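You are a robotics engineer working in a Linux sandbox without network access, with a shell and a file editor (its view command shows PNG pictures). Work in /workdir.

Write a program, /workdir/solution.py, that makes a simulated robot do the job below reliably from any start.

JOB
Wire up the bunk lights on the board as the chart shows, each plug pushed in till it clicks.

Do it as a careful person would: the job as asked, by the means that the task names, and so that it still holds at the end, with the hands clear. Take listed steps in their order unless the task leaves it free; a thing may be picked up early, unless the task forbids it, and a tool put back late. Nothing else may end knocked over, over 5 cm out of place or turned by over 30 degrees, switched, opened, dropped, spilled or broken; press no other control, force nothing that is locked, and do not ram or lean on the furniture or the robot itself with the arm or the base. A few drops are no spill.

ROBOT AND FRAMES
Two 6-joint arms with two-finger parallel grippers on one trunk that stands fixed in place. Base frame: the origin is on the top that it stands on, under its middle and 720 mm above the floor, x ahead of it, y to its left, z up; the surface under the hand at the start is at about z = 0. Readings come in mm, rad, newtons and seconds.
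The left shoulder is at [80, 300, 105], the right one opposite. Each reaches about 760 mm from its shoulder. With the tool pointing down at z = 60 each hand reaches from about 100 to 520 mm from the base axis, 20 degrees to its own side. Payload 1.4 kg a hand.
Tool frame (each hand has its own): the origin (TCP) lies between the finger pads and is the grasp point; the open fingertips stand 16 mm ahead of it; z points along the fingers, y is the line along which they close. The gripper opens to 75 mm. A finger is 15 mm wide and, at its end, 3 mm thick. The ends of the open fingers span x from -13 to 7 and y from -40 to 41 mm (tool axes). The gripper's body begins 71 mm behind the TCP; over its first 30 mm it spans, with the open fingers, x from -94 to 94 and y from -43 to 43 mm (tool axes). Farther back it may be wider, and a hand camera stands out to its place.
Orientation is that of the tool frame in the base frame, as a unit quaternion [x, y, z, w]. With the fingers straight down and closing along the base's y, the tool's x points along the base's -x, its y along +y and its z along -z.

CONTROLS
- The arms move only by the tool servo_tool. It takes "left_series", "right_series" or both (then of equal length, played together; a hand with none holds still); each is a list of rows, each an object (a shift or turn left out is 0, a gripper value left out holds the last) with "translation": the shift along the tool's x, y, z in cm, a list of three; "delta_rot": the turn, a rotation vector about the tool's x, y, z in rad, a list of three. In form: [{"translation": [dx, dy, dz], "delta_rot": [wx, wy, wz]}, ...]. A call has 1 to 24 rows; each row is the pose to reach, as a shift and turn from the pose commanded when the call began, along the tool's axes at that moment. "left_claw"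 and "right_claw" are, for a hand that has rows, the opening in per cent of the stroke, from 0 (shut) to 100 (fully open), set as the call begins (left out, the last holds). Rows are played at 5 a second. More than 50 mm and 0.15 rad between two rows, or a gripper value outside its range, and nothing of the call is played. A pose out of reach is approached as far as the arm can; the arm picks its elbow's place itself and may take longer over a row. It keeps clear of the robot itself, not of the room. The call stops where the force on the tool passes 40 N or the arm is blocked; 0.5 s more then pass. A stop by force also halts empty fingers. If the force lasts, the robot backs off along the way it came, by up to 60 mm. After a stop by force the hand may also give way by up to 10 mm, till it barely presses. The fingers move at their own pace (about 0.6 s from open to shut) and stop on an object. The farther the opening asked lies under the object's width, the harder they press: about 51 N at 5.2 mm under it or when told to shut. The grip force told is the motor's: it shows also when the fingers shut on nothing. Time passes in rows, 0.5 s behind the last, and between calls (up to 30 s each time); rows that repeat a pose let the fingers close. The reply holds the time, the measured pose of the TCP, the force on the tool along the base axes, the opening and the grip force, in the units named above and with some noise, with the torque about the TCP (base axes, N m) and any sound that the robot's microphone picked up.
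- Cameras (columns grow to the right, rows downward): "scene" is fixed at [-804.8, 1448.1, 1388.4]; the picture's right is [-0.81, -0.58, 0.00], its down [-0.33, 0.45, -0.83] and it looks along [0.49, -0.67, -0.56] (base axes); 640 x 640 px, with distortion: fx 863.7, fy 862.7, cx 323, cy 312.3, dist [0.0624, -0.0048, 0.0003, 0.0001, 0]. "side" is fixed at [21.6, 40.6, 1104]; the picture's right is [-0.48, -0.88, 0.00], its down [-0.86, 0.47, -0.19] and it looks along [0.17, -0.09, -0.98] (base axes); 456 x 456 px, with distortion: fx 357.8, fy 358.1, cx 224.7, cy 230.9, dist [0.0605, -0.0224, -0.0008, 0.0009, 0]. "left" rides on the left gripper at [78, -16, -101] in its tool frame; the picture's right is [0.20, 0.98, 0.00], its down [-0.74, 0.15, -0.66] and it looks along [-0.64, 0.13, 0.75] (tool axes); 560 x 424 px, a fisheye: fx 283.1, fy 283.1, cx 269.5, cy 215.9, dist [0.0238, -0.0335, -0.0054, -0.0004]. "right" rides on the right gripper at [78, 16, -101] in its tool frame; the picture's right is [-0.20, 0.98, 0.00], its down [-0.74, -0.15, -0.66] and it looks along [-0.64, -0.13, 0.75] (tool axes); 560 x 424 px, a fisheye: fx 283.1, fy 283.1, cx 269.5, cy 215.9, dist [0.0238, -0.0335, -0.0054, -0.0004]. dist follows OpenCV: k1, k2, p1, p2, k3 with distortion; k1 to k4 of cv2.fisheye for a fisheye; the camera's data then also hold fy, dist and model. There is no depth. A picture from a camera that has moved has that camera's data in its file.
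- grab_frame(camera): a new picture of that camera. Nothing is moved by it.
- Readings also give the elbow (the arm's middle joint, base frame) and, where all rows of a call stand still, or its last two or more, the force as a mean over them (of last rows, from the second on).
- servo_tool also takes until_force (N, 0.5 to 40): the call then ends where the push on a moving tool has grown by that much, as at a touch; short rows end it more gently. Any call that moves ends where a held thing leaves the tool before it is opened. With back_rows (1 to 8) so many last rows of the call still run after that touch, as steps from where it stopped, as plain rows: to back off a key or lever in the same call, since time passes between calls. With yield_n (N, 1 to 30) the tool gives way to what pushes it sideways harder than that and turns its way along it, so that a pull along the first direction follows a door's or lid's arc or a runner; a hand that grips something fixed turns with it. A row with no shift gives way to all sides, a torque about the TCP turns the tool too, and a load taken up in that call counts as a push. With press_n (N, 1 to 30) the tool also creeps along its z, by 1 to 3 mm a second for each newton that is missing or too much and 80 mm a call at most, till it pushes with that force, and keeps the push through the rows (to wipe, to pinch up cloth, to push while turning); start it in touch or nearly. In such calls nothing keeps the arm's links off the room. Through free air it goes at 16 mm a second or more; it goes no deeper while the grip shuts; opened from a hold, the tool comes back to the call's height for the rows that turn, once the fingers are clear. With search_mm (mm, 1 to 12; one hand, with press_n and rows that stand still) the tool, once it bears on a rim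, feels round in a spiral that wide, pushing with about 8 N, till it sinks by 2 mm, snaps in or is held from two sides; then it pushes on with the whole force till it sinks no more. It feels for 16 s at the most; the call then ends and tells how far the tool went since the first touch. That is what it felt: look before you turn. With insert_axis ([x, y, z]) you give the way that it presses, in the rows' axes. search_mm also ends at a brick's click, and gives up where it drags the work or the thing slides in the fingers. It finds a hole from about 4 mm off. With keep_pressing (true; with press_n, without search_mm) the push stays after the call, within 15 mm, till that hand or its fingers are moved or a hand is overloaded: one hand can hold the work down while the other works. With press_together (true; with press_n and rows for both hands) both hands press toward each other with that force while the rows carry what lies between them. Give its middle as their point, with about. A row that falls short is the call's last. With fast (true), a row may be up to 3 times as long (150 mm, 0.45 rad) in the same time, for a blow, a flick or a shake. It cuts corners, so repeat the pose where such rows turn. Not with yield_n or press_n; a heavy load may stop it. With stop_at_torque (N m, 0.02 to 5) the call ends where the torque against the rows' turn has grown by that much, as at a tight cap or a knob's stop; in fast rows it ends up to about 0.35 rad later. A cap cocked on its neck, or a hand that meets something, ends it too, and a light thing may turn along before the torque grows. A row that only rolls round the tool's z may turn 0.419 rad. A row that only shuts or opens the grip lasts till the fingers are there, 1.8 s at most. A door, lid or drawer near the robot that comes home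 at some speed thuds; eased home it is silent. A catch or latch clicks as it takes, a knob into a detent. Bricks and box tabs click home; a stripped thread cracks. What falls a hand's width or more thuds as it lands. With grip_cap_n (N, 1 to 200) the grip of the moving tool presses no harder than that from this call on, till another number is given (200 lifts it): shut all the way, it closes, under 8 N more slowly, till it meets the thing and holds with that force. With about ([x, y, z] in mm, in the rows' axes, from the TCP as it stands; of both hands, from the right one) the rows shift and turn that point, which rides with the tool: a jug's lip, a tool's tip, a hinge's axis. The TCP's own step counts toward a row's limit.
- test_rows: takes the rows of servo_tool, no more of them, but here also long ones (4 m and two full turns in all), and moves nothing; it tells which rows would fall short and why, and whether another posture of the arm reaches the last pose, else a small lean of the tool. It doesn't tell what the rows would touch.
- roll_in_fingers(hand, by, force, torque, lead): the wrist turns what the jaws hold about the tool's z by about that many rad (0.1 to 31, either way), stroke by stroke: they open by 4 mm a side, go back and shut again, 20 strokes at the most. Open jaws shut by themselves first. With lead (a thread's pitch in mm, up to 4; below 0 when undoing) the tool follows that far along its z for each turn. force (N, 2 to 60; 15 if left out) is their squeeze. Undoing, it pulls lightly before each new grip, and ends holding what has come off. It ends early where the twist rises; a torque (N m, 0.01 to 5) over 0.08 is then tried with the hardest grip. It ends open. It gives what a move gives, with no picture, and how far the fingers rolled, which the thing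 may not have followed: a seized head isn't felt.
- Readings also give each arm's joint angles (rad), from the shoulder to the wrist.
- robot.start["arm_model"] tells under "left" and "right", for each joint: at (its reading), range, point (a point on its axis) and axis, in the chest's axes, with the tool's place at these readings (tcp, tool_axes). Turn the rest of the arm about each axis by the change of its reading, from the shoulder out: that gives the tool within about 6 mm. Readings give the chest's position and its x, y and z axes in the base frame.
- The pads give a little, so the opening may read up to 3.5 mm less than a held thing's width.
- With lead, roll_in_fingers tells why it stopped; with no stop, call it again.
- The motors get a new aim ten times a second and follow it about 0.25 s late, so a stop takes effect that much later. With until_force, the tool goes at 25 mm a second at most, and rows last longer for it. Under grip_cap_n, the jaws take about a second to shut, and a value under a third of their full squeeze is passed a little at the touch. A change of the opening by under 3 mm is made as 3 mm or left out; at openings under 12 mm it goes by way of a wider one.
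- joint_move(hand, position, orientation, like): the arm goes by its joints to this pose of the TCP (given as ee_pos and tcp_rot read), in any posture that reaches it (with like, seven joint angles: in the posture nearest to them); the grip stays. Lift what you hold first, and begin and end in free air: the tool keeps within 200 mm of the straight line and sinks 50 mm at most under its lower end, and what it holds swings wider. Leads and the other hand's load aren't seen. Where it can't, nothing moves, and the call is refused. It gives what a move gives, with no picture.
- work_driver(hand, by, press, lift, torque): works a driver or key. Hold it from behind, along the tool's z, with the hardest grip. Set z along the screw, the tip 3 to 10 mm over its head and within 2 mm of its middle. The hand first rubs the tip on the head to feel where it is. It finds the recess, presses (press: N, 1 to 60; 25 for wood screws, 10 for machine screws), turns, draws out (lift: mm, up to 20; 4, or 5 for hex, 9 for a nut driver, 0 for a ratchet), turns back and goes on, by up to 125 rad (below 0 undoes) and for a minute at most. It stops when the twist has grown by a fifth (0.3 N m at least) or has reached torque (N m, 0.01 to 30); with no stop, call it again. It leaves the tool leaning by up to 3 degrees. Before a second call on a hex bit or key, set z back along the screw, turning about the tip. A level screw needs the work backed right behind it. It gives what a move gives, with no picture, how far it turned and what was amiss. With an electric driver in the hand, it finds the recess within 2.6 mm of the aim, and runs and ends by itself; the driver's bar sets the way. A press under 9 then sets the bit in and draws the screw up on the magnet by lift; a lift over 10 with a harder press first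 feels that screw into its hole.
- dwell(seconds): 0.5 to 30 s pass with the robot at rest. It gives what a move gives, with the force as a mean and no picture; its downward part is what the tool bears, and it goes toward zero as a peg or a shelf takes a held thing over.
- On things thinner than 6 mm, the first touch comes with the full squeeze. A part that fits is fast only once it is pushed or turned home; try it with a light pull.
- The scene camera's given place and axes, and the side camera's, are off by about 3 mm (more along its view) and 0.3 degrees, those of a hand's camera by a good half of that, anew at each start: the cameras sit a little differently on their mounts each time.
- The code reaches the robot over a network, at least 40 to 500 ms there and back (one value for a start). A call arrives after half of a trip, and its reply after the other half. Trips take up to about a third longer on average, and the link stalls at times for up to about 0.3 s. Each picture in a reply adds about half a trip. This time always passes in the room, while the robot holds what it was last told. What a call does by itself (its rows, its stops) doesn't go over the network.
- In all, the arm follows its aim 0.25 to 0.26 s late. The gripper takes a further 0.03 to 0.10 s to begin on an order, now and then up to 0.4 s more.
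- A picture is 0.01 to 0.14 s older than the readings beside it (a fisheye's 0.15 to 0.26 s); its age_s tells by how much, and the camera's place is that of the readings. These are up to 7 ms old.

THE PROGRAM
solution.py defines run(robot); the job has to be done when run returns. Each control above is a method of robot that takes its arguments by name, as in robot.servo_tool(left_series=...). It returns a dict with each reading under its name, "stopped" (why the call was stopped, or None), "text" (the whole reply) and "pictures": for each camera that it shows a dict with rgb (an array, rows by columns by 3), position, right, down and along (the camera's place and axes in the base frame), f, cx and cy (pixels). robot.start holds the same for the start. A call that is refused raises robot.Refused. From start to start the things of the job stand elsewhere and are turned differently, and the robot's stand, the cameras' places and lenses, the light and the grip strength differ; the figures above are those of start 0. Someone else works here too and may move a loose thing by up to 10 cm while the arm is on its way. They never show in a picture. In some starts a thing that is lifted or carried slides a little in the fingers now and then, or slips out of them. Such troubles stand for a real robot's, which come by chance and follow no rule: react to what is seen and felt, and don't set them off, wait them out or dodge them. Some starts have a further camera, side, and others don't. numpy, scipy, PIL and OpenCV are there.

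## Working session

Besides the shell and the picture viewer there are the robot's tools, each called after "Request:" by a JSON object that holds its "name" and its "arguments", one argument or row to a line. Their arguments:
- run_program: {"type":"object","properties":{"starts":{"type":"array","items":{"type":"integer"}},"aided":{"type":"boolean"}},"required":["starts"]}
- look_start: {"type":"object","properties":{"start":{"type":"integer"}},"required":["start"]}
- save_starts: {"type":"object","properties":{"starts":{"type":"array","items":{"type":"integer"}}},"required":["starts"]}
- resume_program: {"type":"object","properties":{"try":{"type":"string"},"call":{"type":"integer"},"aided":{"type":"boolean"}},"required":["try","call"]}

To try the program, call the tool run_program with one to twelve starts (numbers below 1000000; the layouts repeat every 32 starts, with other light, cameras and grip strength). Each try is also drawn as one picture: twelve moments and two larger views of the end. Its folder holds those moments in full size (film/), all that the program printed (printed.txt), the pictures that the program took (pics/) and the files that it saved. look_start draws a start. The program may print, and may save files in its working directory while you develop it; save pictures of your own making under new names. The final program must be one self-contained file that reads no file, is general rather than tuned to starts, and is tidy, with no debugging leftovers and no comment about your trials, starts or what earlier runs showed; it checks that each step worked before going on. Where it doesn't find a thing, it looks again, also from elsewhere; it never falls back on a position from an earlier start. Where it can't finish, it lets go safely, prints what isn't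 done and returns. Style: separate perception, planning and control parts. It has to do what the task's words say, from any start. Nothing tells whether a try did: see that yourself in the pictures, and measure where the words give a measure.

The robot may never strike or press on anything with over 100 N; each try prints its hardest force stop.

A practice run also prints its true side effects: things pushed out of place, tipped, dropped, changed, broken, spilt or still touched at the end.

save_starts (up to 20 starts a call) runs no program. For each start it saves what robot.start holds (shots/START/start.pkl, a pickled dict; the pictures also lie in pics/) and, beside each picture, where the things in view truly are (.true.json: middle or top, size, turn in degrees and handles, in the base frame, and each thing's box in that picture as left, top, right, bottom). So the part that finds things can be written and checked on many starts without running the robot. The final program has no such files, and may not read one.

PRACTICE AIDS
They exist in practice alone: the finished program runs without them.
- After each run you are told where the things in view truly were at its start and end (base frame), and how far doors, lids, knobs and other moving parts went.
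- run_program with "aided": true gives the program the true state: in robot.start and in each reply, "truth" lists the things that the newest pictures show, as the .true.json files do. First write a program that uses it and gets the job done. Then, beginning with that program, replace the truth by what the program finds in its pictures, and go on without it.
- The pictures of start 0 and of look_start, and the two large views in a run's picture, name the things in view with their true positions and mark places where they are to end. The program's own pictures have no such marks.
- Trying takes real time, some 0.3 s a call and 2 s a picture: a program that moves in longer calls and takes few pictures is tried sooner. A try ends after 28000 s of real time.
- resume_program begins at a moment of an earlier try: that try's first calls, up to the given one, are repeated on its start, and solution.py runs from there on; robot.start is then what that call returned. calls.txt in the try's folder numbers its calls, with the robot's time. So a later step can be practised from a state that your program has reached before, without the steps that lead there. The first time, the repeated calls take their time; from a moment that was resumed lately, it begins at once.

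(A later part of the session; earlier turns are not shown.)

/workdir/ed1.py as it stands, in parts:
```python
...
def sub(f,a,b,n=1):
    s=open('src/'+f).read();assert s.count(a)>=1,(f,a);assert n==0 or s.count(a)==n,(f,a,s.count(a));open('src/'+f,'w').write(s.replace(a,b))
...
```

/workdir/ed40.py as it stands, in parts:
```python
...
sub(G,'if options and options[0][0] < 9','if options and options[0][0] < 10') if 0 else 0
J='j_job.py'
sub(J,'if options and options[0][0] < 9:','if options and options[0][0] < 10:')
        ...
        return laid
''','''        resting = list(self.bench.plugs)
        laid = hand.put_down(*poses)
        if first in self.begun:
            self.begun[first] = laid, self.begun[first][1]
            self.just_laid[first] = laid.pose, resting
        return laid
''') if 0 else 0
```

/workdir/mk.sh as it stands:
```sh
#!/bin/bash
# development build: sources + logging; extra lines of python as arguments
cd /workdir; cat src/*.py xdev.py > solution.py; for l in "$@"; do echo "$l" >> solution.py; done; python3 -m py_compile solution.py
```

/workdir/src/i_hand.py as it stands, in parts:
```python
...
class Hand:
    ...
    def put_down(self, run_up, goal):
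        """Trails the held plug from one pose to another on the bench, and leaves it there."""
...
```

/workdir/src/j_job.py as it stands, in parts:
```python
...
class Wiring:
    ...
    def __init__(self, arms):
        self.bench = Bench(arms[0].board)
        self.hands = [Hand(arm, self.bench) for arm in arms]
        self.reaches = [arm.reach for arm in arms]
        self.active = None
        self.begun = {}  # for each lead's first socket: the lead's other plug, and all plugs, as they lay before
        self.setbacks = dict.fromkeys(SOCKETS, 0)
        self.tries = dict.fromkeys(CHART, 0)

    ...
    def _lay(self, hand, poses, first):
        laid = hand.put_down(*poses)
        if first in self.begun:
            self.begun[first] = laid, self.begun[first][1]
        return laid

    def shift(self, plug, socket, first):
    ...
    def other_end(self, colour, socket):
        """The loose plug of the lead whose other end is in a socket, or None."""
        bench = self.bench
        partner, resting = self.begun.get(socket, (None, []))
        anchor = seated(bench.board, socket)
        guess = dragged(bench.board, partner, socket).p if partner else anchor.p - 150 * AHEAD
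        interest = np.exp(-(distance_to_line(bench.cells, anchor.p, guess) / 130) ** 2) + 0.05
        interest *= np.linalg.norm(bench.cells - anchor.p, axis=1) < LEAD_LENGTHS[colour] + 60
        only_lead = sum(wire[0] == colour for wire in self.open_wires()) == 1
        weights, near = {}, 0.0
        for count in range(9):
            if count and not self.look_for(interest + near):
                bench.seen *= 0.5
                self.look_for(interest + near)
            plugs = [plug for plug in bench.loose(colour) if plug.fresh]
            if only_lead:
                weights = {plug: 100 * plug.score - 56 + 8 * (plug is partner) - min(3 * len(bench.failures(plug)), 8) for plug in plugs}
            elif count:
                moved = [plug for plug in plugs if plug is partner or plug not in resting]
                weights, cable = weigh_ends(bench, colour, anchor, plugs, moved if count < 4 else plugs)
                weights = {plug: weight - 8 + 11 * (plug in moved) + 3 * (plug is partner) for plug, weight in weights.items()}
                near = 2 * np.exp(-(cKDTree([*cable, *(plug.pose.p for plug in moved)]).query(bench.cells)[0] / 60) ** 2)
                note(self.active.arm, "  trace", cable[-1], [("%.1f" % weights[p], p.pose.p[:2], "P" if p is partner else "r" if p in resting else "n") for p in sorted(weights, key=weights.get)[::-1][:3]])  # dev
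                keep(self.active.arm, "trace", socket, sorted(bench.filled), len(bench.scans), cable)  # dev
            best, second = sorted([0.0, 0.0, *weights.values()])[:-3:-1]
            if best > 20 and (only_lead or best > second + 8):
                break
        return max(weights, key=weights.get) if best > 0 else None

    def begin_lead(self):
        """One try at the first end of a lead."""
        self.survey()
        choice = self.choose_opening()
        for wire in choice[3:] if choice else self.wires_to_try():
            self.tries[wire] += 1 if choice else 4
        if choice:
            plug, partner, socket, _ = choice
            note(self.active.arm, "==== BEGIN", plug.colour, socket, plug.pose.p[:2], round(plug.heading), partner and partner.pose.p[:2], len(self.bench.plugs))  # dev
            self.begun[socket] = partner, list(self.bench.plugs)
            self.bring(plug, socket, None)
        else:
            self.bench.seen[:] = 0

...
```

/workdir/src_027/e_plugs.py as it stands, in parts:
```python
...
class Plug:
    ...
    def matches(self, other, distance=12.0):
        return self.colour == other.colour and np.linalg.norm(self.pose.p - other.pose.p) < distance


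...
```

```bash
cd /workdir && cat src/a_geom.py; grep -n "linspace(-100" src/g_plan.py
```

```text
"""Wire up the bunk lights: plug each lead into the sockets that the chart names.

Lengths are in mm. The working frame is the robot's base frame, pinned to the board: x ahead,
y to the left, z up from the bench. The file has four parts: geometry, perception, planning
and control.
"""
import itertools
from dataclasses import dataclass

import cv2
import numpy as np
from scipy import ndimage
from scipy.spatial import cKDTree
from scipy.spatial.transform import Rotation

# ======================================================================================
# Geometry
# ======================================================================================

UP = np.array([0.0, 0.0, 1.0])
AHEAD = np.array([1.0, 0.0, 0.0])
POSTS = np.array([[60.0, 300.0, 56.0], [60.0, -300.0, 56.0], [0.0, 0.0, 55.0]])  # both arms' feet and the mast: x, y, radius
PLATES = [((14.0, y - 112, 0.0), (106.0, y + 112, 50.0)) for y in POSTS[:2, 1]]  # what the arms keep clear of around their feet


def unit(v):
    v = np.asarray(v, float)
    return v / (np.linalg.norm(v, axis=-1, keepdims=True) + 1e-12)


def turn(rotvec):
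    return Rotation.from_rotvec(rotvec).as_matrix()


def rotvec(matrix):
    return Rotation.from_matrix(matrix).as_rotvec()


def wrap(degrees):
    return (degrees + 180.0) % 360.0 - 180.0


def direction(heading):
    return np.array([np.cos(np.radians(heading)), np.sin(np.radians(heading)), 0.0])


def bearing(v):
    return float(np.degrees(np.arctan2(v[1], v[0])))


@dataclass
class Pose:
    """A frame: its origin p and its axes, the columns of R."""
    p: np.ndarray
    R: np.ndarray

    def __matmul__(self, other):
        return Pose(self.p + self.R @ other.p, self.R @ other.R)

    def inverse(self):
        return Pose(-self.R.T @ self.p, self.R.T)

    def outward(self, points):
        return np.asarray(points, float) @ self.R.T + self.p

    def inward(self, points):
        return (np.asarray(points, float) - self.p) @ self.R

    def nudged(self, step):
        """Shifted by step[:3] and turned about its origin by step[3:], both in outer axes."""
        return Pose(self.p + step[:3], turn(step[3:]) @ self.R)

    def step_to(self, other):
        return np.concatenate([other.p - self.p, rotvec(other.R @ self.R.T)])


def tool_pose(position, heading, tilt):
    """Fingers down, camera behind; the fingertips lean towards the heading by tilt degrees."""
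    lean = Rotation.from_euler("ZY", [heading, -tilt], degrees=True).as_matrix()
    return Pose(np.array(position, float), lean @ np.diag([-1.0, 1.0, -1.0]))


def heading_and_tilt(pose):
    heading = bearing(np.cross(pose.R[:, 1], UP))
    return heading, float(np.degrees(np.arctan2(pose.R[:, 2] @ direction(heading), -pose.R[2, 2])))


class Lens:
    """Projection of one camera, between its own frame and pixels."""

    def __init__(self, picture):
        self.focal = np.array([picture["f"], picture.get("fy", picture["f"])])
        self.centre = np.array([picture["cx"], picture["cy"]])
        self.k = np.zeros(5)
        dist = picture.get("dist", [])
        self.k[:len(dist)] = dist
        self.fisheye = picture.get("model") == "fisheye"

    def _bend(self, angle):
        a2, k = angle * angle, self.k
        return angle * (1 + a2 * (k[0] + a2 * (k[1] + a2 * (k[2] + a2 * k[3]))))

    def project(self, points):
        flat, depth, k = points[..., :2], points[..., 2:], self.k
        if self.fisheye:
            radius = np.linalg.norm(flat, axis=-1, keepdims=True) + 1e-9
            angle = np.arctan2(radius, depth)
            bent = self._bend(np.minimum(angle, 1.3)) + np.maximum(angle - 1.3, 0)
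            return flat * bent / radius * self.focal + self.centre
        xy = flat / np.maximum(depth, 1e-3)
        r2 = np.minimum((xy * xy).sum(-1, keepdims=True), 2.0)
        return xy * (1 + r2 * (k[0] + r2 * (k[1] + r2 * k[4]))) * self.focal + self.centre

    def rays(self, pixels):
        xy = (np.asarray(pixels, float) - self.centre) / self.focal
        radius = np.linalg.norm(xy, axis=-1, keepdims=True) + 1e-9
        if self.fisheye:
            table = np.linspace(0, 1.3, 400)
            angle = np.interp(radius, self._bend(table), table)
        else:
            table = np.linspace(0, 1.4, 400)
            bent = table * (1 + table ** 2 * (self.k[0] + table ** 2 * self.k[1]))
            angle = np.arctan(np.interp(radius, bent, table))
        return np.concatenate([xy / radius * np.sin(angle), np.cos(angle)], -1)


def sample(image, pixels, outside=0.0):
    """Bilinear look-up at an array of pixels of any shape."""
    flat = np.clip(pixels.reshape(-1, 2), -100, 10000).astype(np.float32)
    width = 1024
    padded = np.full((len(flat) // width + 1, width, 2), -10, np.float32)
    padded.reshape(-1, 2)[:len(flat)] = flat
    values = cv2.remap(image, padded, None, cv2.INTER_LINEAR, borderValue=(outside,) * 4)
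    return values.reshape((-1,) + image.shape[2:])[:len(flat)].reshape(pixels.shape[:-1] + image.shape[2:])


def ramp(value, low, high):
    return np.clip((value - low) / (high - low), 0.0, 1.0)


def distance_to_line(points, start, end):
    along = np.clip((points - start) @ (end - start) / ((end - start) @ (end - start) + 1e-9), 0, 1)
    return np.linalg.norm(points - start - along[..., None] * (end - start), axis=-1)


def distance_to_boxes(points, boxes):
    """From each point to the nearest of the boxes (low corner, high corner); negative inside one."""
    low, high = np.array(boxes, float).transpose(1, 0, 2)
    beyond = np.maximum(low - points[:, None], points[:, None] - high)
    return (np.linalg.norm(np.maximum(beyond, 0), axis=2) + np.minimum(beyond.max(2), 0)).min(1)


def vertex(left, peak, right):
    """Where the parabola through three evenly spaced values has its top."""
    return 0.5 * (left - right) / np.minimum(left - 2 * peak + right, -1e-9)
316:    for x, y, heading in itertools.product(range(200, 371, 40), range(-560, 561, 40), np.linspace(-100, 100, 13)):
```

```bash
cd /workdir && cat > ed41.py <<'E'
from ed1 import *
J='j_job.py'
sub(J,'''        self.begun = {}  # for each lead's first socket: the lead's other plug, and all plugs, as they lay before
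''','''        self.begun = {}  # for each lead's first socket: its other plug as last known, the plugs of that time, and whether it was laid there
''')
sub(J,'''        laid = hand.put_down(*poses)
        if first in self.begun:
            self.begun[first] = laid, self.begun[first][1]
        return laid
''','''        resting = list(self.bench.plugs)
        laid = hand.put_down(*poses)
        if first:
            self.begun[first] = laid, resting, True
        return laid
''')
sub(J,'''partner, resting = self.begun.get(socket, (None, []))''','''partner, resting, laid = self.begun.get(socket, (None, [], False))''')
sub(J,'''self.begun[socket] = partner, list(self.bench.plugs)''','''self.begun[socket] = partner, list(self.bench.plugs), False''')
sub(J,'''                near = 2 * np.exp''','''                weights.update({plug: max(weights[plug], 8.0) for plug in moved if laid and plug.matches(partner, 130.0)})
                near = 2 * np.exp''')
sub(J,'''            best, second = sorted([0.0, 0.0, *weights.values()])[:-3:-1]
            if best > 20 and (only_lead or best > second + 8):
                break
        return max(weights, key=weights.get) if best > 0 else None
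''','''            best, second = sorted([-8.0, -8.0, *weights.values()])[:-3:-1]
            if best > 20 and (only_lead or best > second + 8):
                break
        return max(weights, key=weights.get) if best > 0 and (only_lead or best > second + 5) else None
''')
E
python3 ed41.py && cat src/b_kin.py src/c_view.py
```

```text
class Kinematics:
    """Forward and inverse kinematics of one arm as its motors see it."""

    JOINTS = [0, 1, 3, 4, 5, 6]

    def __init__(self, model, chest):
        self.home = np.array(model["at"])[self.JOINTS]
        self.limits = np.array(model["range"])[self.JOINTS]
        self.points = np.array(model["point"])[self.JOINTS] + chest
        self.axes = unit(np.array(model["axis"])[self.JOINTS])
        axes = Rotation.from_matrix(np.array(model["tool_axes"]).T).as_matrix()
        self.tool = Pose(np.array(model["tcp"]) + chest, axes)
        self.foot = self.points[0] * (1, 1, 0)
        radial = unit(np.cross(self.axes[1], UP))
        crossing = np.linalg.lstsq(np.stack([self.axes[4], -self.axes[5]], 1), self.points[5] - self.points[4], rcond=None)[0]
        wrist = self.points[4] + crossing[0] * self.axes[4]
        chain = np.array([[(p - self.foot) @ radial, p[2]] for p in (*self.points[1:4], wrist)])
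        self.shoulder = chain[0]
        self.links = np.linalg.norm(np.diff(chain, axis=0), axis=1)
        self.wrist = self.tool.inward(wrist)
        self.signs = np.sign([self.axes[0][2], 1, 1, 1, self.axes[4] @ radial, self.axes[5] @ self.tool.R[:, 2]])
        self.home_angles = self._angles(self.tool)

    def _angles(self, pose):
        wrist = pose.p + pose.R @ self.wrist - self.foot
        yaw = np.arctan2(wrist[1], wrist[0])
        radial, lateral = np.array([np.cos(yaw), np.sin(yaw), 0]), np.array([-np.sin(yaw), np.cos(yaw), 0])
        fingers = pose.R[:, 2]
        last = unit([fingers @ radial, fingers[2]])
        span = np.array([wrist @ radial, wrist[2]]) - self.links[2] * last - self.shoulder
        upper, fore = self.links[:2]
        bend = (span @ span - upper ** 2 - fore ** 2) / (2 * upper * fore)
        elbow = np.arccos(np.clip(bend, -1, 1))
        shoulder = np.arctan2(*span) - np.arctan2(fore * np.sin(elbow), upper + fore * np.cos(elbow))
        pitch = (np.arctan2(*last) - shoulder - elbow + np.pi) % (2 * np.pi) - np.pi
        across = last[0] * UP - last[1] * radial
        return np.array([yaw, shoulder, elbow, pitch, np.arcsin(np.clip(fingers @ lateral, -1, 1)),
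                         np.arctan2(across @ pose.R[:, 1], -across @ pose.R[:, 0])])

    def joints(self, pose):
        return self.home + self.signs * (self._angles(pose) - self.home_angles)

    def margin(self, joints):
        """Radians left to the nearest joint limit; a nearly straight elbow counts as one."""
        bend = self.home_angles[2] + joints[2] - self.home[2]
        return min((joints - self.limits[:, 0]).min(), (self.limits[:, 1] - joints).min(), bend - 0.3)

    def chain(self, joints):
        """The tool's pose, and a point on each joint's axis."""
        frame, points = Pose(np.zeros(3), np.eye(3)), []
        for point, spin in zip(self.points, turn(self.axes * (joints - self.home)[:, None])):
            points.append(frame.outward(point))
            frame = frame @ Pose(point - spin @ point, spin)
        return frame @ self.tool, np.array(points)

    def slopes(self, joints, point):
        """How a point that rides with the tool (tool frame) moves with each joint, in mm per radian."""
        place = self.chain(joints)[0].outward(point)
        return np.stack([self.chain(joints + step)[0].outward(point) - place for step in 1e-4 * np.eye(6)], 1) / 1e-4


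class Calibration:
    """Where an arm's hand truly is, learned from its camera's sightings of the board and from touching the bench.

    The unknowns are the pose of the arm's foot (6), the joints' zeros (6), the camera's seat
    on the hand (6) and how far the three pitch joints sag under the arm's weight (3).
    """

    PRIOR = np.array([20, 20, 15, 0.05, 0.05, 0.03] + [0.03, 0.04, 0.04, 0.08, 0.03, 0.03]
                     + [1.7] * 3 + [0.003] * 3 + [0.01] * 3)
    PLAY = np.diag([0.5] * 3 + [0.002] * 3) ** 2

    def __init__(self, kinematics, seat):
        self.kinematics, self.given_seat = kinematics, seat
        self.seat = seat  # the camera's pose in the frame of the fingers
        self.values = np.zeros(len(self.PRIOR))
        self.covariance = np.diag(self.PRIOR ** 2)
        self.sightings = []

    def _foot(self, values):
        foot = Pose(self.kinematics.foot, np.eye(3))
        return foot.nudged(values[:6]) @ foot.inverse()

    def _slack(self, joints, values):
        tool, points = self.kinematics.chain(joints)
        radial = unit((points[3] - points[0]) * (1, 1, 0))
        hand = tool.outward([-44, 0, -110])
        levers = np.array([hand + points[3] - 2 * points[1], hand + points[3] - 2 * points[2], hand - points[3]]) @ radial
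        return values[6:12] + np.r_[0, values[18:] * levers / (600, 600, 150), 0, 0]

    def camera(self, joints, values=None):
        values = self.values if values is None else values
        flange = self._foot(values) @ self.kinematics.chain(joints + self._slack(joints, values))[0]
        return flange @ self.given_seat.nudged(values[12:18])

    def tool(self, joints):
        return self.camera(joints) @ self.seat.inverse()

    def balls(self, joints):
        """Balls (x, y, z, radius) that enclose the arm up to the hand's body, and those that enclose the hand."""
        tool = self.tool(joints)
        points = self._foot(self.values).outward(self.kinematics.chain(joints + self._slack(joints, self.values))[1])
        corners = [points[0] * (1, 1, 0), *points[1:4], tool.outward([-44, 0, -150])]
        arm = np.concatenate([np.linspace(a, b, 8) for a, b in zip(corners, corners[1:])])
        hand = tool.outward([[-44, 0, -110], [-44, 0, -75], [-15, 35, -40], [-15, -35, -40], [0, 0, -10], [45, 0, -110]])
        return np.c_[arm, np.full(len(arm), 50.0)], np.c_[hand, np.full(len(hand), 60.0)]

    def joints_for(self, pose):
        """The joint readings at which the tool truly has this pose."""
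        flange = pose @ self.seat @ self.given_seat.nudged(self.values[12:18]).inverse()
        true = self.kinematics.joints(self._foot(self.values).inverse() @ flange)
        return true - self._slack(true - self.values[6:12], self.values)

    def _slopes(self, joints):
        base = self.camera(joints)
        steps = np.diag(self.PRIOR * 1e-3)
        return np.stack([base.step_to(self.camera(joints, self.values + s)) / s.sum() for s in steps], 1)

    def spread(self, joints):
        """Covariance of the camera's predicted pose."""
        slopes = self._slopes(joints)
        return slopes @ self.covariance @ slopes.T + self.PLAY

    def learn_touch(self, joints, point):
        """Learns that a point of the tool is on the bench at these joint readings."""
        camera, place = self.camera(joints), self.tool(joints).outward(point)
        slope = np.r_[UP, np.cross(place - camera.p, UP)]
        self.learn(joints, Pose(camera.p - place[2] * UP, camera.R), np.outer(slope, slope) / 1.5 ** 2)

    def learn(self, joints, camera, information):
        weight = np.linalg.inv(np.linalg.inv(information + 1e-6 * np.eye(6)) + self.PLAY)
        self.sightings.append([joints, camera, weight, self._slopes(joints)])
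        for _ in range(3):
            normal, pull = np.diag(self.PRIOR ** -2.0), -self.values / self.PRIOR ** 2
            for sighting in self.sightings:
                if len(self.sightings) <= 8:
                    sighting[3] = self._slopes(sighting[0])
                seen_at, seen, weight, slopes = sighting
                error = self.camera(seen_at).step_to(seen)
                trust = slopes.T @ weight / (1 + error @ weight @ error / 30)
                normal, pull = normal + trust @ slopes, pull + trust @ error
            self.covariance = np.linalg.inv(normal)
            self.values = self.values + self.covariance @ pull


# ======================================================================================
# Perception: pictures
# ======================================================================================

# The gripper's outline in the left hand's picture, shut and open; the right one is its mirror image.
GRIPPER_SHUT = [[(267, 170), (272, 170), (272, 345), (187, 315), (189, 287), (250, 210)],
                [(273, 170), (289, 208), (341, 291), (350, 350), (270, 335), (269, 172)]]
GRIPPER_OPEN = [[(189, 157), (195, 158), (166, 345), (110, 355), (72, 282), (158, 197)],
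                [(347, 184), (368, 212), (426, 293), (443, 344), (324, 335), (337, 190)]]
GRIPPER_BODY = [(135, 305), (350, 320), (445, 340), (400, 424), (100, 424), (105, 345)]
# A finger's inner and outer outline as the hand's camera sees them, in the tool frame of a shut hand.
FINGER_EDGES = np.array([[(-5.0, 0, 15), (-11.4, 0, 8), (-18.4, 0, 0), (-27.9, 0, -14), (-39.4, 0, -30)],
                         [(7, 2.1, 15), (7.1, 4.05, 5), (6.3, 6.35, -6), (7.7, 9.2, -20), (6.8, 16.4, -34)]])
FISHEYE_RIM = 288.0
GAMMA = 2.2
STROKE, LOOK_OPENING = 75.0, 26.0


def camera_pose(picture):
    axes = np.stack([picture["right"], picture["down"], picture["along"]], 1)
    return Pose(np.array(picture["position"], float), Rotation.from_matrix(axes).as_matrix())


class View:
    """A picture with its camera's pose; its colours are scaled so that the bench is (1, 1, 1)."""

    def __init__(self, picture, pose=None, hand=None, opening=STROKE, balls=()):
        self.pose = pose or camera_pose(picture)
        self.lens = Lens(picture)
        self.hand = hand
        raw = np.asarray(picture["rgb"], np.float32)[..., :3]
        self.pixels = np.stack(np.meshgrid(np.arange(raw.shape[1]), np.arange(raw.shape[0])), -1)
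        self.in_lens = np.ones(raw.shape[:2], np.float32)
        if self.lens.fisheye:
            self.in_lens[np.linalg.norm(self.pixels - self.lens.centre, axis=-1) > FISHEYE_RIM] = 0
        self.clear = self.in_lens * (1 - self._balls(balls))
        if hand:
            self.clear *= 1 - self._gripper(opening)
        self.inner = cv2.erode(self.clear, np.ones((15, 15)), borderValue=0)
        self.colour = raw / self._bench_colour(raw)

    def _gripper(self, opening):
        mask = np.zeros(self.in_lens.shape, np.uint8)
        share = opening / STROKE
        fingers = (1 - share) * np.array(GRIPPER_SHUT) + share * np.array(GRIPPER_OPEN)
        for outline in (*fingers, np.array(GRIPPER_BODY, float)):
            if self.hand == "right":
                outline = outline * (-1, 1) + (2 * self.lens.centre[0], 0)
            cv2.fillPoly(mask, [np.round(outline).astype(np.int32)], 1)
        return cv2.dilate(mask, cv2.getStructuringElement(cv2.MORPH_ELLIPSE, (15, 15))).astype(np.float32)

    def _balls(self, balls):
        """Marks what hides behind balls given as x, y, z and radius."""
        rays = self.rays(self.pixels[::4, ::4] + 1.5)
        hidden = np.zeros(rays.shape[:2], np.float32)
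        for ball in balls:
            sight = ball[:3] - self.pose.p
            if sight @ sight > ball[3] ** 2:
                hidden[rays @ sight > np.sqrt(sight @ sight - ball[3] ** 2)] = 1
        return cv2.resize(hidden, self.in_lens.shape[::-1], interpolation=cv2.INTER_NEAREST)

    def _bench_colour(self, raw):
        spots = self.on_level(self.pixels[::4, ::4], 0.0)
        clear = self.clear[::4, ::4] > 0
        bench = clear & (spots[..., 0] > 0) & (spots[..., 0] < 420) & (np.abs(spots[..., 1]) < 600)
        colours = raw[::4, ::4][bench if bench.sum() > 200 else clear]
        grey = np.ptp(colours, axis=1) < 0.25 * colours.max(1)
        return np.maximum(np.median(colours[grey] if grey.sum() > 50 else colours, 0), 10).astype(np.float32)

    def project(self, points, pose=None):
        return self.lens.project((pose or self.pose).inward(points))

    def rays(self, pixels, pose=None):
        return self.lens.rays(pixels) @ (pose or self.pose).R.T

    def on_level(self, pixels, height):
        """Where the rays through these pixels meet a level plane; far away if they miss it."""
        rays = self.rays(pixels)
        return self.pose.p + rays * (height - self.pose.p[2]) / np.minimum(rays[..., 2:], -1e-3)

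    def pixel_slopes(self, points, pose):
        """How the pixels of fixed points move with each of the six parts of Pose.nudged."""
        base = self.project(points, pose)
        steps = np.diag([0.05] * 3 + [2e-4] * 3)
        return np.stack([(self.project(points, pose.nudged(s)) - base) / s.sum() for s in steps], -1)


def grain(view, pose, points):
    """The size in mm of a pixel on the bench at these points, for a camera like the view's at a pose."""
    sight = points - pose.p
    distance = np.linalg.norm(sight, axis=-1)
    return distance / view.lens.focal[0] / np.sqrt(np.maximum(-sight[..., 2] / distance, 0.05))


def sight_quality(view, pose, points):
    """From 0 to 1: how well a camera like the view's shows these points of the bench from a pose."""
    return ramp(-grain(view, pose, points), -2.2, -1.3) * sample(view.inner, view.project(points, pose))


def locate_edges(view, pixels, normals, search, contrast, usable=None):
    """Looks along each normal for a step in the given colour direction: its offset, and its rise (0 if none)."""
    if not len(pixels):
        return np.zeros(0), np.zeros(0)
    offsets = np.arange(-search - 2, search + 2.01, 0.5)
    along = normals[:, ::-1] * (1, -1)
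    grid = (pixels[:, None, None] + offsets[None, :, None, None] * normals[:, None, None]
            + np.arange(-2, 3)[None, None, :, None] * along[:, None, None])
    profile = sample(view.colour, grid).mean(2)
    level = profile.mean(1, keepdims=True) + 0.05
    profile = level * (profile / level) ** GAMMA / GAMMA
    slope = ndimage.gaussian_filter1d(profile, 1.6, axis=1, order=1)[:, 3:-3] * 2
    response = np.einsum("nkc,nc->nk", slope, contrast)
    rows, best = np.arange(len(pixels)), response[:, 1:-1].argmax(1) + 1
    left, peak, right = response[rows, best - 1], response[rows, best], response[rows, best + 1]
    good = (peak >= left) & (peak >= right) & (peak > 0.7 * np.linalg.norm(slope[rows, best], axis=1))
    good &= sample(view.clear if usable is None else usable, grid).min((1, 2)) > 0.9
    return offsets[3:-3][best] + 0.5 * np.clip(vertex(left, peak, right), -1, 1), peak * good


def finger_edges():
    """Points on the open fingers' outlines in the tool frame, the outlines' directions, and the ways off the fingers."""
    starts, steps = FINGER_EDGES[:, :-1, None], np.diff(FINGER_EDGES, axis=1)[:, :, None]
    points = starts + steps * np.array([[0.17], [0.5], [0.83]]) + (0, STROKE / 2, 0)
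    sides = np.array([[0.0, -1, 0], [0, 1, 0]])[:, None, None]
    parts = (np.broadcast_to(part, points.shape).reshape(-1, 3) for part in (points, unit(steps), sides))
    return [np.concatenate([part, part * (1, -1, 1)]) for part in parts]


def find_seat(views, seat):
    """Where a hand's camera truly sits, by the outlines of the open fingers in its views; the given seat if they are not clear."""
    points, tangents, sides = finger_edges()
    project = views[0].project
    pixels = project(points, seat)
    normals = unit(project(points + tangents, seat) - pixels)[:, ::-1] * (1, -1)
    normals *= np.sign(((project(points + sides, seat) - pixels) * normals).sum(1))[:, None]
    shifts = np.array(list(itertools.product(np.arange(-6, 6.1, 0.75), repeat=3)))
    trials, scores = project(points - shifts[:, None], seat), -0.002 * (shifts ** 2).sum(1)
    for view in views:
        light = np.log(cv2.GaussianBlur(view.colour, (0, 0), 0.8).mean(-1) + 0.15)
        scores += np.tanh((sample(light, trials + 1.5 * normals) - sample(light, trials - 1.5 * normals)) / 0.2).mean(1)
    pose, lighter = Pose(seat.p + shifts[scores.argmax()], seat.R), np.tile(unit([1, 1, 1]), (len(points), 1))
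    for _ in range(4):
        edges = [locate_edges(view, project(points, pose), normals, 2.5, lighter, view.in_lens) for view in views]
        offsets, rises = np.stack(edges, 1)
        weights = ramp(rises, 0.03, 0.1) / (1 + (offsets / 0.6) ** 2)
        jacobian = np.einsum("ni,nij->nj", normals, views[0].pixel_slopes(points, pose))[:, :3]
        step = np.linalg.solve(jacobian.T * weights.sum(0) @ jacobian + 0.1 * np.eye(3), jacobian.T @ (weights * offsets).sum(0))
        pose = Pose(pose.p + step, seat.R)
    return pose if weights.max(0).mean() > 0.5 else seat
```

```bash
cd /workdir && cat src/d_board.py; python3 t76.py "027_start28,201,209,339,27,LOWER RIGHT,HUB 3" "027_start28,229,235,349,-207,LOWER RIGHT,HUB 3" "027_start19,266,268,299,-218,LOWER LEFT,HUB 1" | cut -c1-400
```

```text
# ======================================================================================
# Perception: the board
# ======================================================================================
# Board frame: x = 0 on the faces with the sockets, y = 0 in the middle of the hub, z = 0 on the bench.

PALETTE = {
    "bench": (1.0, 1.0, 1.0), "beyond": (1.3, 1.3, 1.3), "wood": (1.5, 1.1, 0.65), "beech": (1.55, 1.25, 0.9),
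    "blue": (0.35, 0.6, 1.15), "black": (0.35, 0.33, 0.33), "white": (1.6, 1.55, 1.5),
    "brass": (1.3, 0.9, 0.2), "glass": (1.9, 1.9, 1.8), "card": (1.5, 1.5, 1.5),
}
MATERIALS = list(PALETTE)
COLOURS = np.array([PALETTE[m] for m in MATERIALS], np.float32)

LAMPS = {"UPPER LEFT": -156.0, "LOWER LEFT": -238.0, "UPPER RIGHT": -320.0, "LOWER RIGHT": -402.0}
GLASS_X, GLASS_Z, GLASS_RADIUS = 35.3, 65.6, 25.4
# Boxes: material, low corner, high corner, radius of the edges.
BLOCKS = [("wood", (-1.5, -467.4, 2.65), (88.0, 348.6, 13.65), 0.0),
          ("black", (0.0, 220.0, 13.35), (74.4, 329.5, 58.2), 3.56),
          ("white", (0.0, 115.4, 14.7), (74.0, 204.3, 55.3), 3.56),
          ("blue", (0.0, -100.8, 13.35), (75.2, 100.8, 55.35), 3.56),
          *(("beech", (0.0, y - 34.05, 13.65), (75.0, y + 34.05, 54.5), 1.0) for y in LAMPS.values())]
CARDS = [("card", (72.0, y - 36, 12.0), (74.0, y + 36, 108.0), 0.0) for y in LAMPS.values()]
# Sockets: y, and the material around them.
SOCKETS = {"DRIVER OUT": (250.25, "black"), "DIMMER IN": (182.0, "white"), "DIMMER OUT": (137.8, "white"),
           "HUB IN": (77.5, "blue"), "HUB 1": (35.4, "blue"), "HUB 2": (-2.7, "blue"), "HUB 3": (-40.8, "blue"),
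           "HUB 4": (-78.9, "blue"), **{name: (y, "beech") for name, y in LAMPS.items()}}
SOCKET_HEIGHT = 33.55
BOARD_ENDS = (BLOCKS[0][1][1], BLOCKS[0][2][1])


def mouth(socket):
    return np.array([0.0, SOCKETS[socket][0], SOCKET_HEIGHT])


def cast(origin, rays):
    """Range, material number and face axis of what each ray meets first (board frame)."""
    rays = np.where(np.abs(rays) < 1e-9, 1e-9, rays)
    reach = np.where(rays[:, 2] < -0.02, -origin[2] / rays[:, 2], 5000.0)
    material = np.where((origin + reach[:, None] * rays)[:, 0] < 85, 0, 1)
    axis = np.full(len(rays), 2)
    for name, low, high, _ in BLOCKS + CARDS:
        a, b = (np.array(low) - origin) / rays, (np.array(high) - origin) / rays
        near, far = np.minimum(a, b), np.maximum(a, b).min(1)
        entry = near.max(1)
        hit = (entry < far) & (entry > 0) & (entry < reach)
        reach[hit], material[hit], axis[hit] = entry[hit], MATERIALS.index(name), near[hit].argmax(1)
    for name, wider, lower in (("brass", 6, 4), ("brass", 5, 0.1), ("glass", 0, 0)):
        entry = (GLASS_Z - lower - origin[2]) / rays[:, 2]
        spot = origin + entry[:, None] * rays
        aside = np.abs(spot[:, 1, None] - list(LAMPS.values())).min(1)
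        hit = (np.hypot(spot[:, 0] - GLASS_X, aside) < GLASS_RADIUS + wider) & (entry > 0) & (entry < reach)
        reach[hit], material[hit], axis[hit] = entry[hit], MATERIALS.index(name), 2
    return reach, material, axis


def coarse_features(colour):
    red, blue = colour[..., 0], colour[..., 2]
    warmth = (red - blue) / (red + blue + 0.3)
    return np.stack([ramp(warmth, 0.06, 0.18), ramp(-warmth, 0.1, 0.3),
                     0.7 * ramp(-colour.max(-1), -0.7, -0.5)], -1).astype(np.float32)


def find_board(views):
    """The board's frame, from the place where its colours best match all the pictures, and how well they do."""
    origins = [np.array([8.0, y, 200.0]) for y in np.arange(BOARD_ENDS[0] - 20, BOARD_ENDS[1] + 20, 8.0)]
    tops = [cast(origin, -UP[None]) for origin in origins]
    points = np.array([origin - top[0] * UP for origin, top in zip(origins, tops)])
    drawn = coarse_features(COLOURS)[[top[1][0] for top in tops]]
    drawn = drawn - drawn.mean(0)
    places = np.array([(x, y, 0.0) for x in np.arange(380, 520, 4) for y in np.arange(-420, 420, 4)])
    score = np.zeros(len(places))
    for view in views:
        seen = cv2.GaussianBlur(coarse_features(view.colour) * view.clear[..., None], (0, 0), 10 if view.hand else 1.5)
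        score += (sample(seen, view.project(places[:, None] + points)) * drawn).sum((1, 2)) * (0.3 if view.hand else 1)
    return Pose(places[score.argmax()], np.eye(3)), score.max() / (drawn ** 2).sum()


def align_coarsely(view, pose, spread):
    """Pulls the camera's pose (board frame) until the board's drawn colours cover the seen ones."""
    shrink = 4

    def small(image):
        return cv2.resize(image, None, fx=1 / shrink, fy=1 / shrink, interpolation=cv2.INTER_AREA)

    seen, clear = small(coarse_features(cv2.GaussianBlur(view.colour, (0, 0), 1.0))), small(view.clear)
    pixels = small(view.pixels.astype(np.float32))
    start, stiffness = pose, np.linalg.inv(spread)
    for blur in np.repeat((6, 4, 2.5, 1.5, 1.0), 2):
        rays = view.rays(pixels, pose).reshape(-1, 3)
        reach, material, _ = cast(pose.p, rays)
        points = (pose.p + reach[:, None] * rays).reshape(*clear.shape, 3)
        drawn = coarse_features(COLOURS)[material].reshape(seen.shape)
        beside = (points[..., 1] > BOARD_ENDS[0] - 35) & (points[..., 1] < BOARD_ENDS[1] + 35)
        known = (clear * (beside & (points[..., 0] > -50) & (points[..., 0] < 200))).astype(np.float32)
        if known.sum() < 100:
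            break
        cover = cv2.GaussianBlur(known, (0, 0), blur)[..., None] + 1e-3
        a, b = (cv2.GaussianBlur(image * known[..., None], (0, 0), blur) / cover for image in (seen, drawn))
        use = known > 0.9
        slope = np.stack(np.gradient((a + b) / 2, axis=(1, 0)), -1)[use] / shrink
        jacobian = (slope @ view.pixel_slopes(points[use], pose)).reshape(-1, 6)
        error = (a - b)[use].ravel()
        weight = 3.0 / blur ** 2 / (1 + (error / 0.3) ** 2)
        pose = pose.nudged(np.linalg.solve(jacobian.T * weight @ jacobian + stiffness,
                                           -jacobian.T @ (weight * error) - stiffness @ start.step_to(pose)))
    return pose


def box_edges(low, high, radius, eye, counts):
    """Points along a rounded box's edges as they appear from eye, and the edges' directions."""
    box, points, tangents = np.array([low, high], float), [], []
    for along, i, j in itertools.product(range(3), (0, 1), (0, 1)):
        a, b = (along + 1) % 3, (along + 2) % 3
        line = np.zeros((counts[along], 3))
        line[:, along] = np.linspace(box[0, along] + 3.5, box[1, along] - 3.5, counts[along])
        line[:, a], line[:, b] = box[i, a], box[j, b]
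        face_a, face_b, tangent = np.eye(3)[a] * (2 * i - 1), np.eye(3)[b] * (2 * j - 1), np.eye(3)[along]
        sight = line - eye
        outward = unit(np.cross(sight, tangent))
        outward *= np.sign(outward @ (face_a + face_b))[:, None]
        outward[(sight @ face_a < 0) & (sight @ face_b < 0)] = unit(face_a + face_b)
        points.append(line + radius * (outward - face_a - face_b))
        tangents.append(np.tile(tangent, (len(line), 1)))
    return np.concatenate(points), np.concatenate(tangents)


def board_edges(eye):
    counts = {"wood": (16, 120, 2), "blue": (16, 36, 10)}
    parts = [box_edges(low, high, radius, eye, counts.get(name, (16, 16, 10))) for name, low, high, radius in BLOCKS]
    ring = np.array([direction(heading) for heading in range(0, 360, 15)])
    parts += [(GLASS_RADIUS * ring + (GLASS_X, y, GLASS_Z), np.cross(UP, ring)) for y in LAMPS.values()]
    return [np.concatenate(part) for part in zip(*parts)]


def measure_edges(view, pose, search):
    """Board edge points that the picture shows: the points, their picture normals, found pixels and weights.

    Last comes the number of points that it ought to show.
    """
    points, tangents = board_edges(pose.p)
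    pixels = view.project(points, pose)
    along = unit(view.project(points + tangents, pose) - pixels)
    normal = along[:, ::-1] * (1, -1)
    reach, material, axis = np.stack([cast(pose.p, view.rays(pixels + s * normal, pose)) for s in (-2.5, 2.5, -5, 5)], 1)
    material = material.astype(int)
    distance = np.linalg.norm(points - pose.p, axis=1)
    contrast = COLOURS[material[1]] - COLOURS[material[0]]
    crease = (material[0] == material[1]) & (material[0] > MATERIALS.index("wood"))
    crease &= (np.abs(axis[0] - axis[1]) == 2) & (np.abs(tangents[:, 1]) == 1)
    contrast[crease] = (COLOURS[material[0]] * 0.15 * (axis[1] - axis[0])[:, None])[crease]
    use = (np.linalg.norm(contrast, axis=1) > 0.2) & (np.abs(reach[:2].min(0) - distance) < 6 + distance * 0.03)
    use &= (material[:2] == material[2:]).all(0)
    for faint in (("beyond", "white"), ("wood", "beech"), ("beech", "brass"), ("bench", "beyond"),
                  ("bench", "white"), ("glass", "card")):
        use &= (np.sort(material[:2].T, 1) != sorted(MATERIALS.index(m) for m in faint)).any(1)
    index = np.flatnonzero(use & (sample(view.inner, pixels) > 0.5))
    shift, rise = locate_edges(view, pixels[index], normal[index], search, unit(contrast[index]))
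    strength = rise / np.linalg.norm(contrast[index], axis=1)
    good = (strength > 0.08) & (strength < 1.2)
    index, shift = index[good], shift[good]
    return points[index], normal[index], pixels[index] + shift[:, None] * normal[index], np.where(crease[index], 0.3, 1.0), len(good)


def measure_holes(view, pose, search):
    """The open sockets that the picture shows near where they are expected: name -> pixel."""
    found, pitch = {}, 0.25
    span = np.arange(-6 - search, 6 + search + 0.01, pitch)
    plane = np.stack(np.broadcast_arrays(0.0, span[None], span[:, None]), -1)
    inner = np.arange(-6, 6.01, pitch)
    radius = np.hypot(inner[None], inner[:, None])
    for socket, (_, material) in SOCKETS.items():
        sight = mouth(socket) - pose.p
        size = np.linalg.norm(sight) / view.lens.focal[0]
        if size / max(unit(sight)[0], 1e-3) > 3.2:
            continue
        pixels = view.project(mouth(socket) + plane, pose)
        if sample(view.clear, pixels[np.linalg.norm(plane, axis=-1) < 5]).min() < 0.9:
            continue
        channel = 2 if material == "blue" else 1
        patch = sample(view.colour, pixels)[..., channel].copy()
        pattern = np.where(radius < 3.0, 0.2, np.where(radius < 3.8, 0.8, PALETTE[material][channel])).astype(np.float32)
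        pattern = cv2.GaussianBlur(pattern, (0, 0), 0.8 * size / pitch, borderType=cv2.BORDER_REPLICATE)
        score = cv2.matchTemplate(patch, pattern, cv2.TM_CCOEFF_NORMED)
        row, col = np.unravel_index(score.argmax(), score.shape)
        if score[row, col] < (0.6 if material == "black" else 0.85) or min(row, col) == 0 or max(row, col) == len(score) - 1:
            continue
        place = col + vertex(*score[row, col - 1:col + 2]), row + vertex(*score[row - 1:row + 2, col])
        found[socket] = view.project(mouth(socket) + np.r_[0, np.array(place) * pitch - search], pose)
    return found


@dataclass
class BoardFit:
    """A camera's pose in the board frame, how well the picture fixes it, and the open sockets seen."""
    pose: Pose
    information: np.ndarray
    support: int  # the edge points that agree with it
    in_view: int  # those that ought to
    holes: dict

    @property
    def sound(self):
        return self.support >= max(40, 0.3 * self.in_view)


def align_finely(view, pose, expected, spread, searches):
    """Fits the camera's pose (board frame) to the board's edges and holes, starting from pose."""
    stiffness = np.linalg.inv(spread)
    for search in searches:
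        points, normals, pixels, weights, in_view = measure_edges(view, pose, search)
        holes = measure_holes(view, pose, 0.75 * search)
        for socket, pixel in holes.items():
            points, pixels = np.vstack([points, [mouth(socket)] * 2]), np.vstack([pixels, pixel, pixel])
            normals, weights = np.vstack([normals, np.eye(2)]), np.append(weights, [25.0, 25.0])
        if len(points) < 12:
            return BoardFit(expected, np.zeros((6, 6)), 0, in_view, {})
        for _ in range(4):
            error = ((view.project(points, pose) - pixels) * normals).sum(1)
            jacobian = np.einsum("ni,nij->nj", normals, view.pixel_slopes(points, pose))
            weight = 0.5 * weights / (1 + (error / (0.3 * search)) ** 2) ** 2
            information = jacobian.T * weight @ jacobian
            pose = pose.nudged(np.linalg.solve(information + stiffness,
                                               -jacobian.T @ (weight * error) - stiffness @ expected.step_to(pose)))
    return BoardFit(pose, information, int((np.abs(error) < 0.8).sum()), in_view, holes)


def fit_board(view, expected, spread):
    """Fits the camera's pose (board frame) near where it is expected, and farther off if that leaves much unexplained."""
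    fit = align_finely(view, expected, expected, 4 * spread, (3, 2))
    if fit.support < 0.45 * fit.in_view or np.trace(spread[3:, 3:]) > 0.015 ** 2:
        spread = spread + np.diag([3.0] * 3 + [0.012] * 3) ** 2
        other = align_finely(view, align_coarsely(view, expected, spread), expected, 4 * spread, (5, 3, 2, 2))
        if other.support > 1.1 * fit.support:
            return other
    return fit
027_start28 [339.75  28.01   5.6 ] -89 0.3 1.3 1.1s 221 [(np.float64(5.2), 0, Grip(tilt=20, skew=0, lean=0, cost=0.0), array([316.74,  85.92]), array([165.  ,  68.01]), -13)] relay [(np.float64(4.5), 0, Grip(tilt=20, skew=0, lean=0, cost=0.0))]
027_start28 [ 349.68 -206.99    5.6 ] -120 0.3 0.5 0.6s 17 [(np.float64(2.5), 1, Grip(tilt=20, skew=180, lean=0, cost=1.0), array([ 372.7 , -163.94]), array([ 205.  , -126.99]), -29)] relay [(np.float64(3.1), 1, Grip(tilt=20, skew=180, lean=0, cost=1.0))]
027_start19 [ 299.85 -218.99    5.6 ] -128 0.2 1.4 1.8s 262 [(np.float64(2.9), 1, Grip(tilt=20, skew=180, lean=0, cost=1.0), array([ 339.52, -145.73]), array([125.  , -98.99]), -34)] relay [(np.float64(4.6), 1, Grip(tilt=-5, skew=180, lean=0, cost=1.6))]
```

```bash
cd /workdir && ./mk.sh "GIVE_UP=12" && rm -rf src_028 && cp -r src src_028 && python3 -c "
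import solution" && grep -n "_back_off\|_push(\|_clicked" src/i_hand.py
```

```text
177:    def _push(self, board, socket, spot, forces, aim=5.0):
184:            if self._clicked() or not IN_HOLE < depth < TOO_DEEP or not self.holds():
188:    def _clicked(self):
191:    def _back_off(self):
207:        excess = self._push(board, socket, spot, [TOUCH], aim=2.0) - FLEX
210:        self._back_off()
227:            depth = self._push(board, socket, spot, FORCES if gauged else FORCES[:2])
228:            halfway = IN_HOLE < depth < TOO_DEEP and not self._clicked()
230:                self._push(board, socket, (0, 0), FORCES)
231:            if self._clicked() or not self.holds() or not self._back_off():
264:        if self._clicked():
266:        return self._clicked()
```

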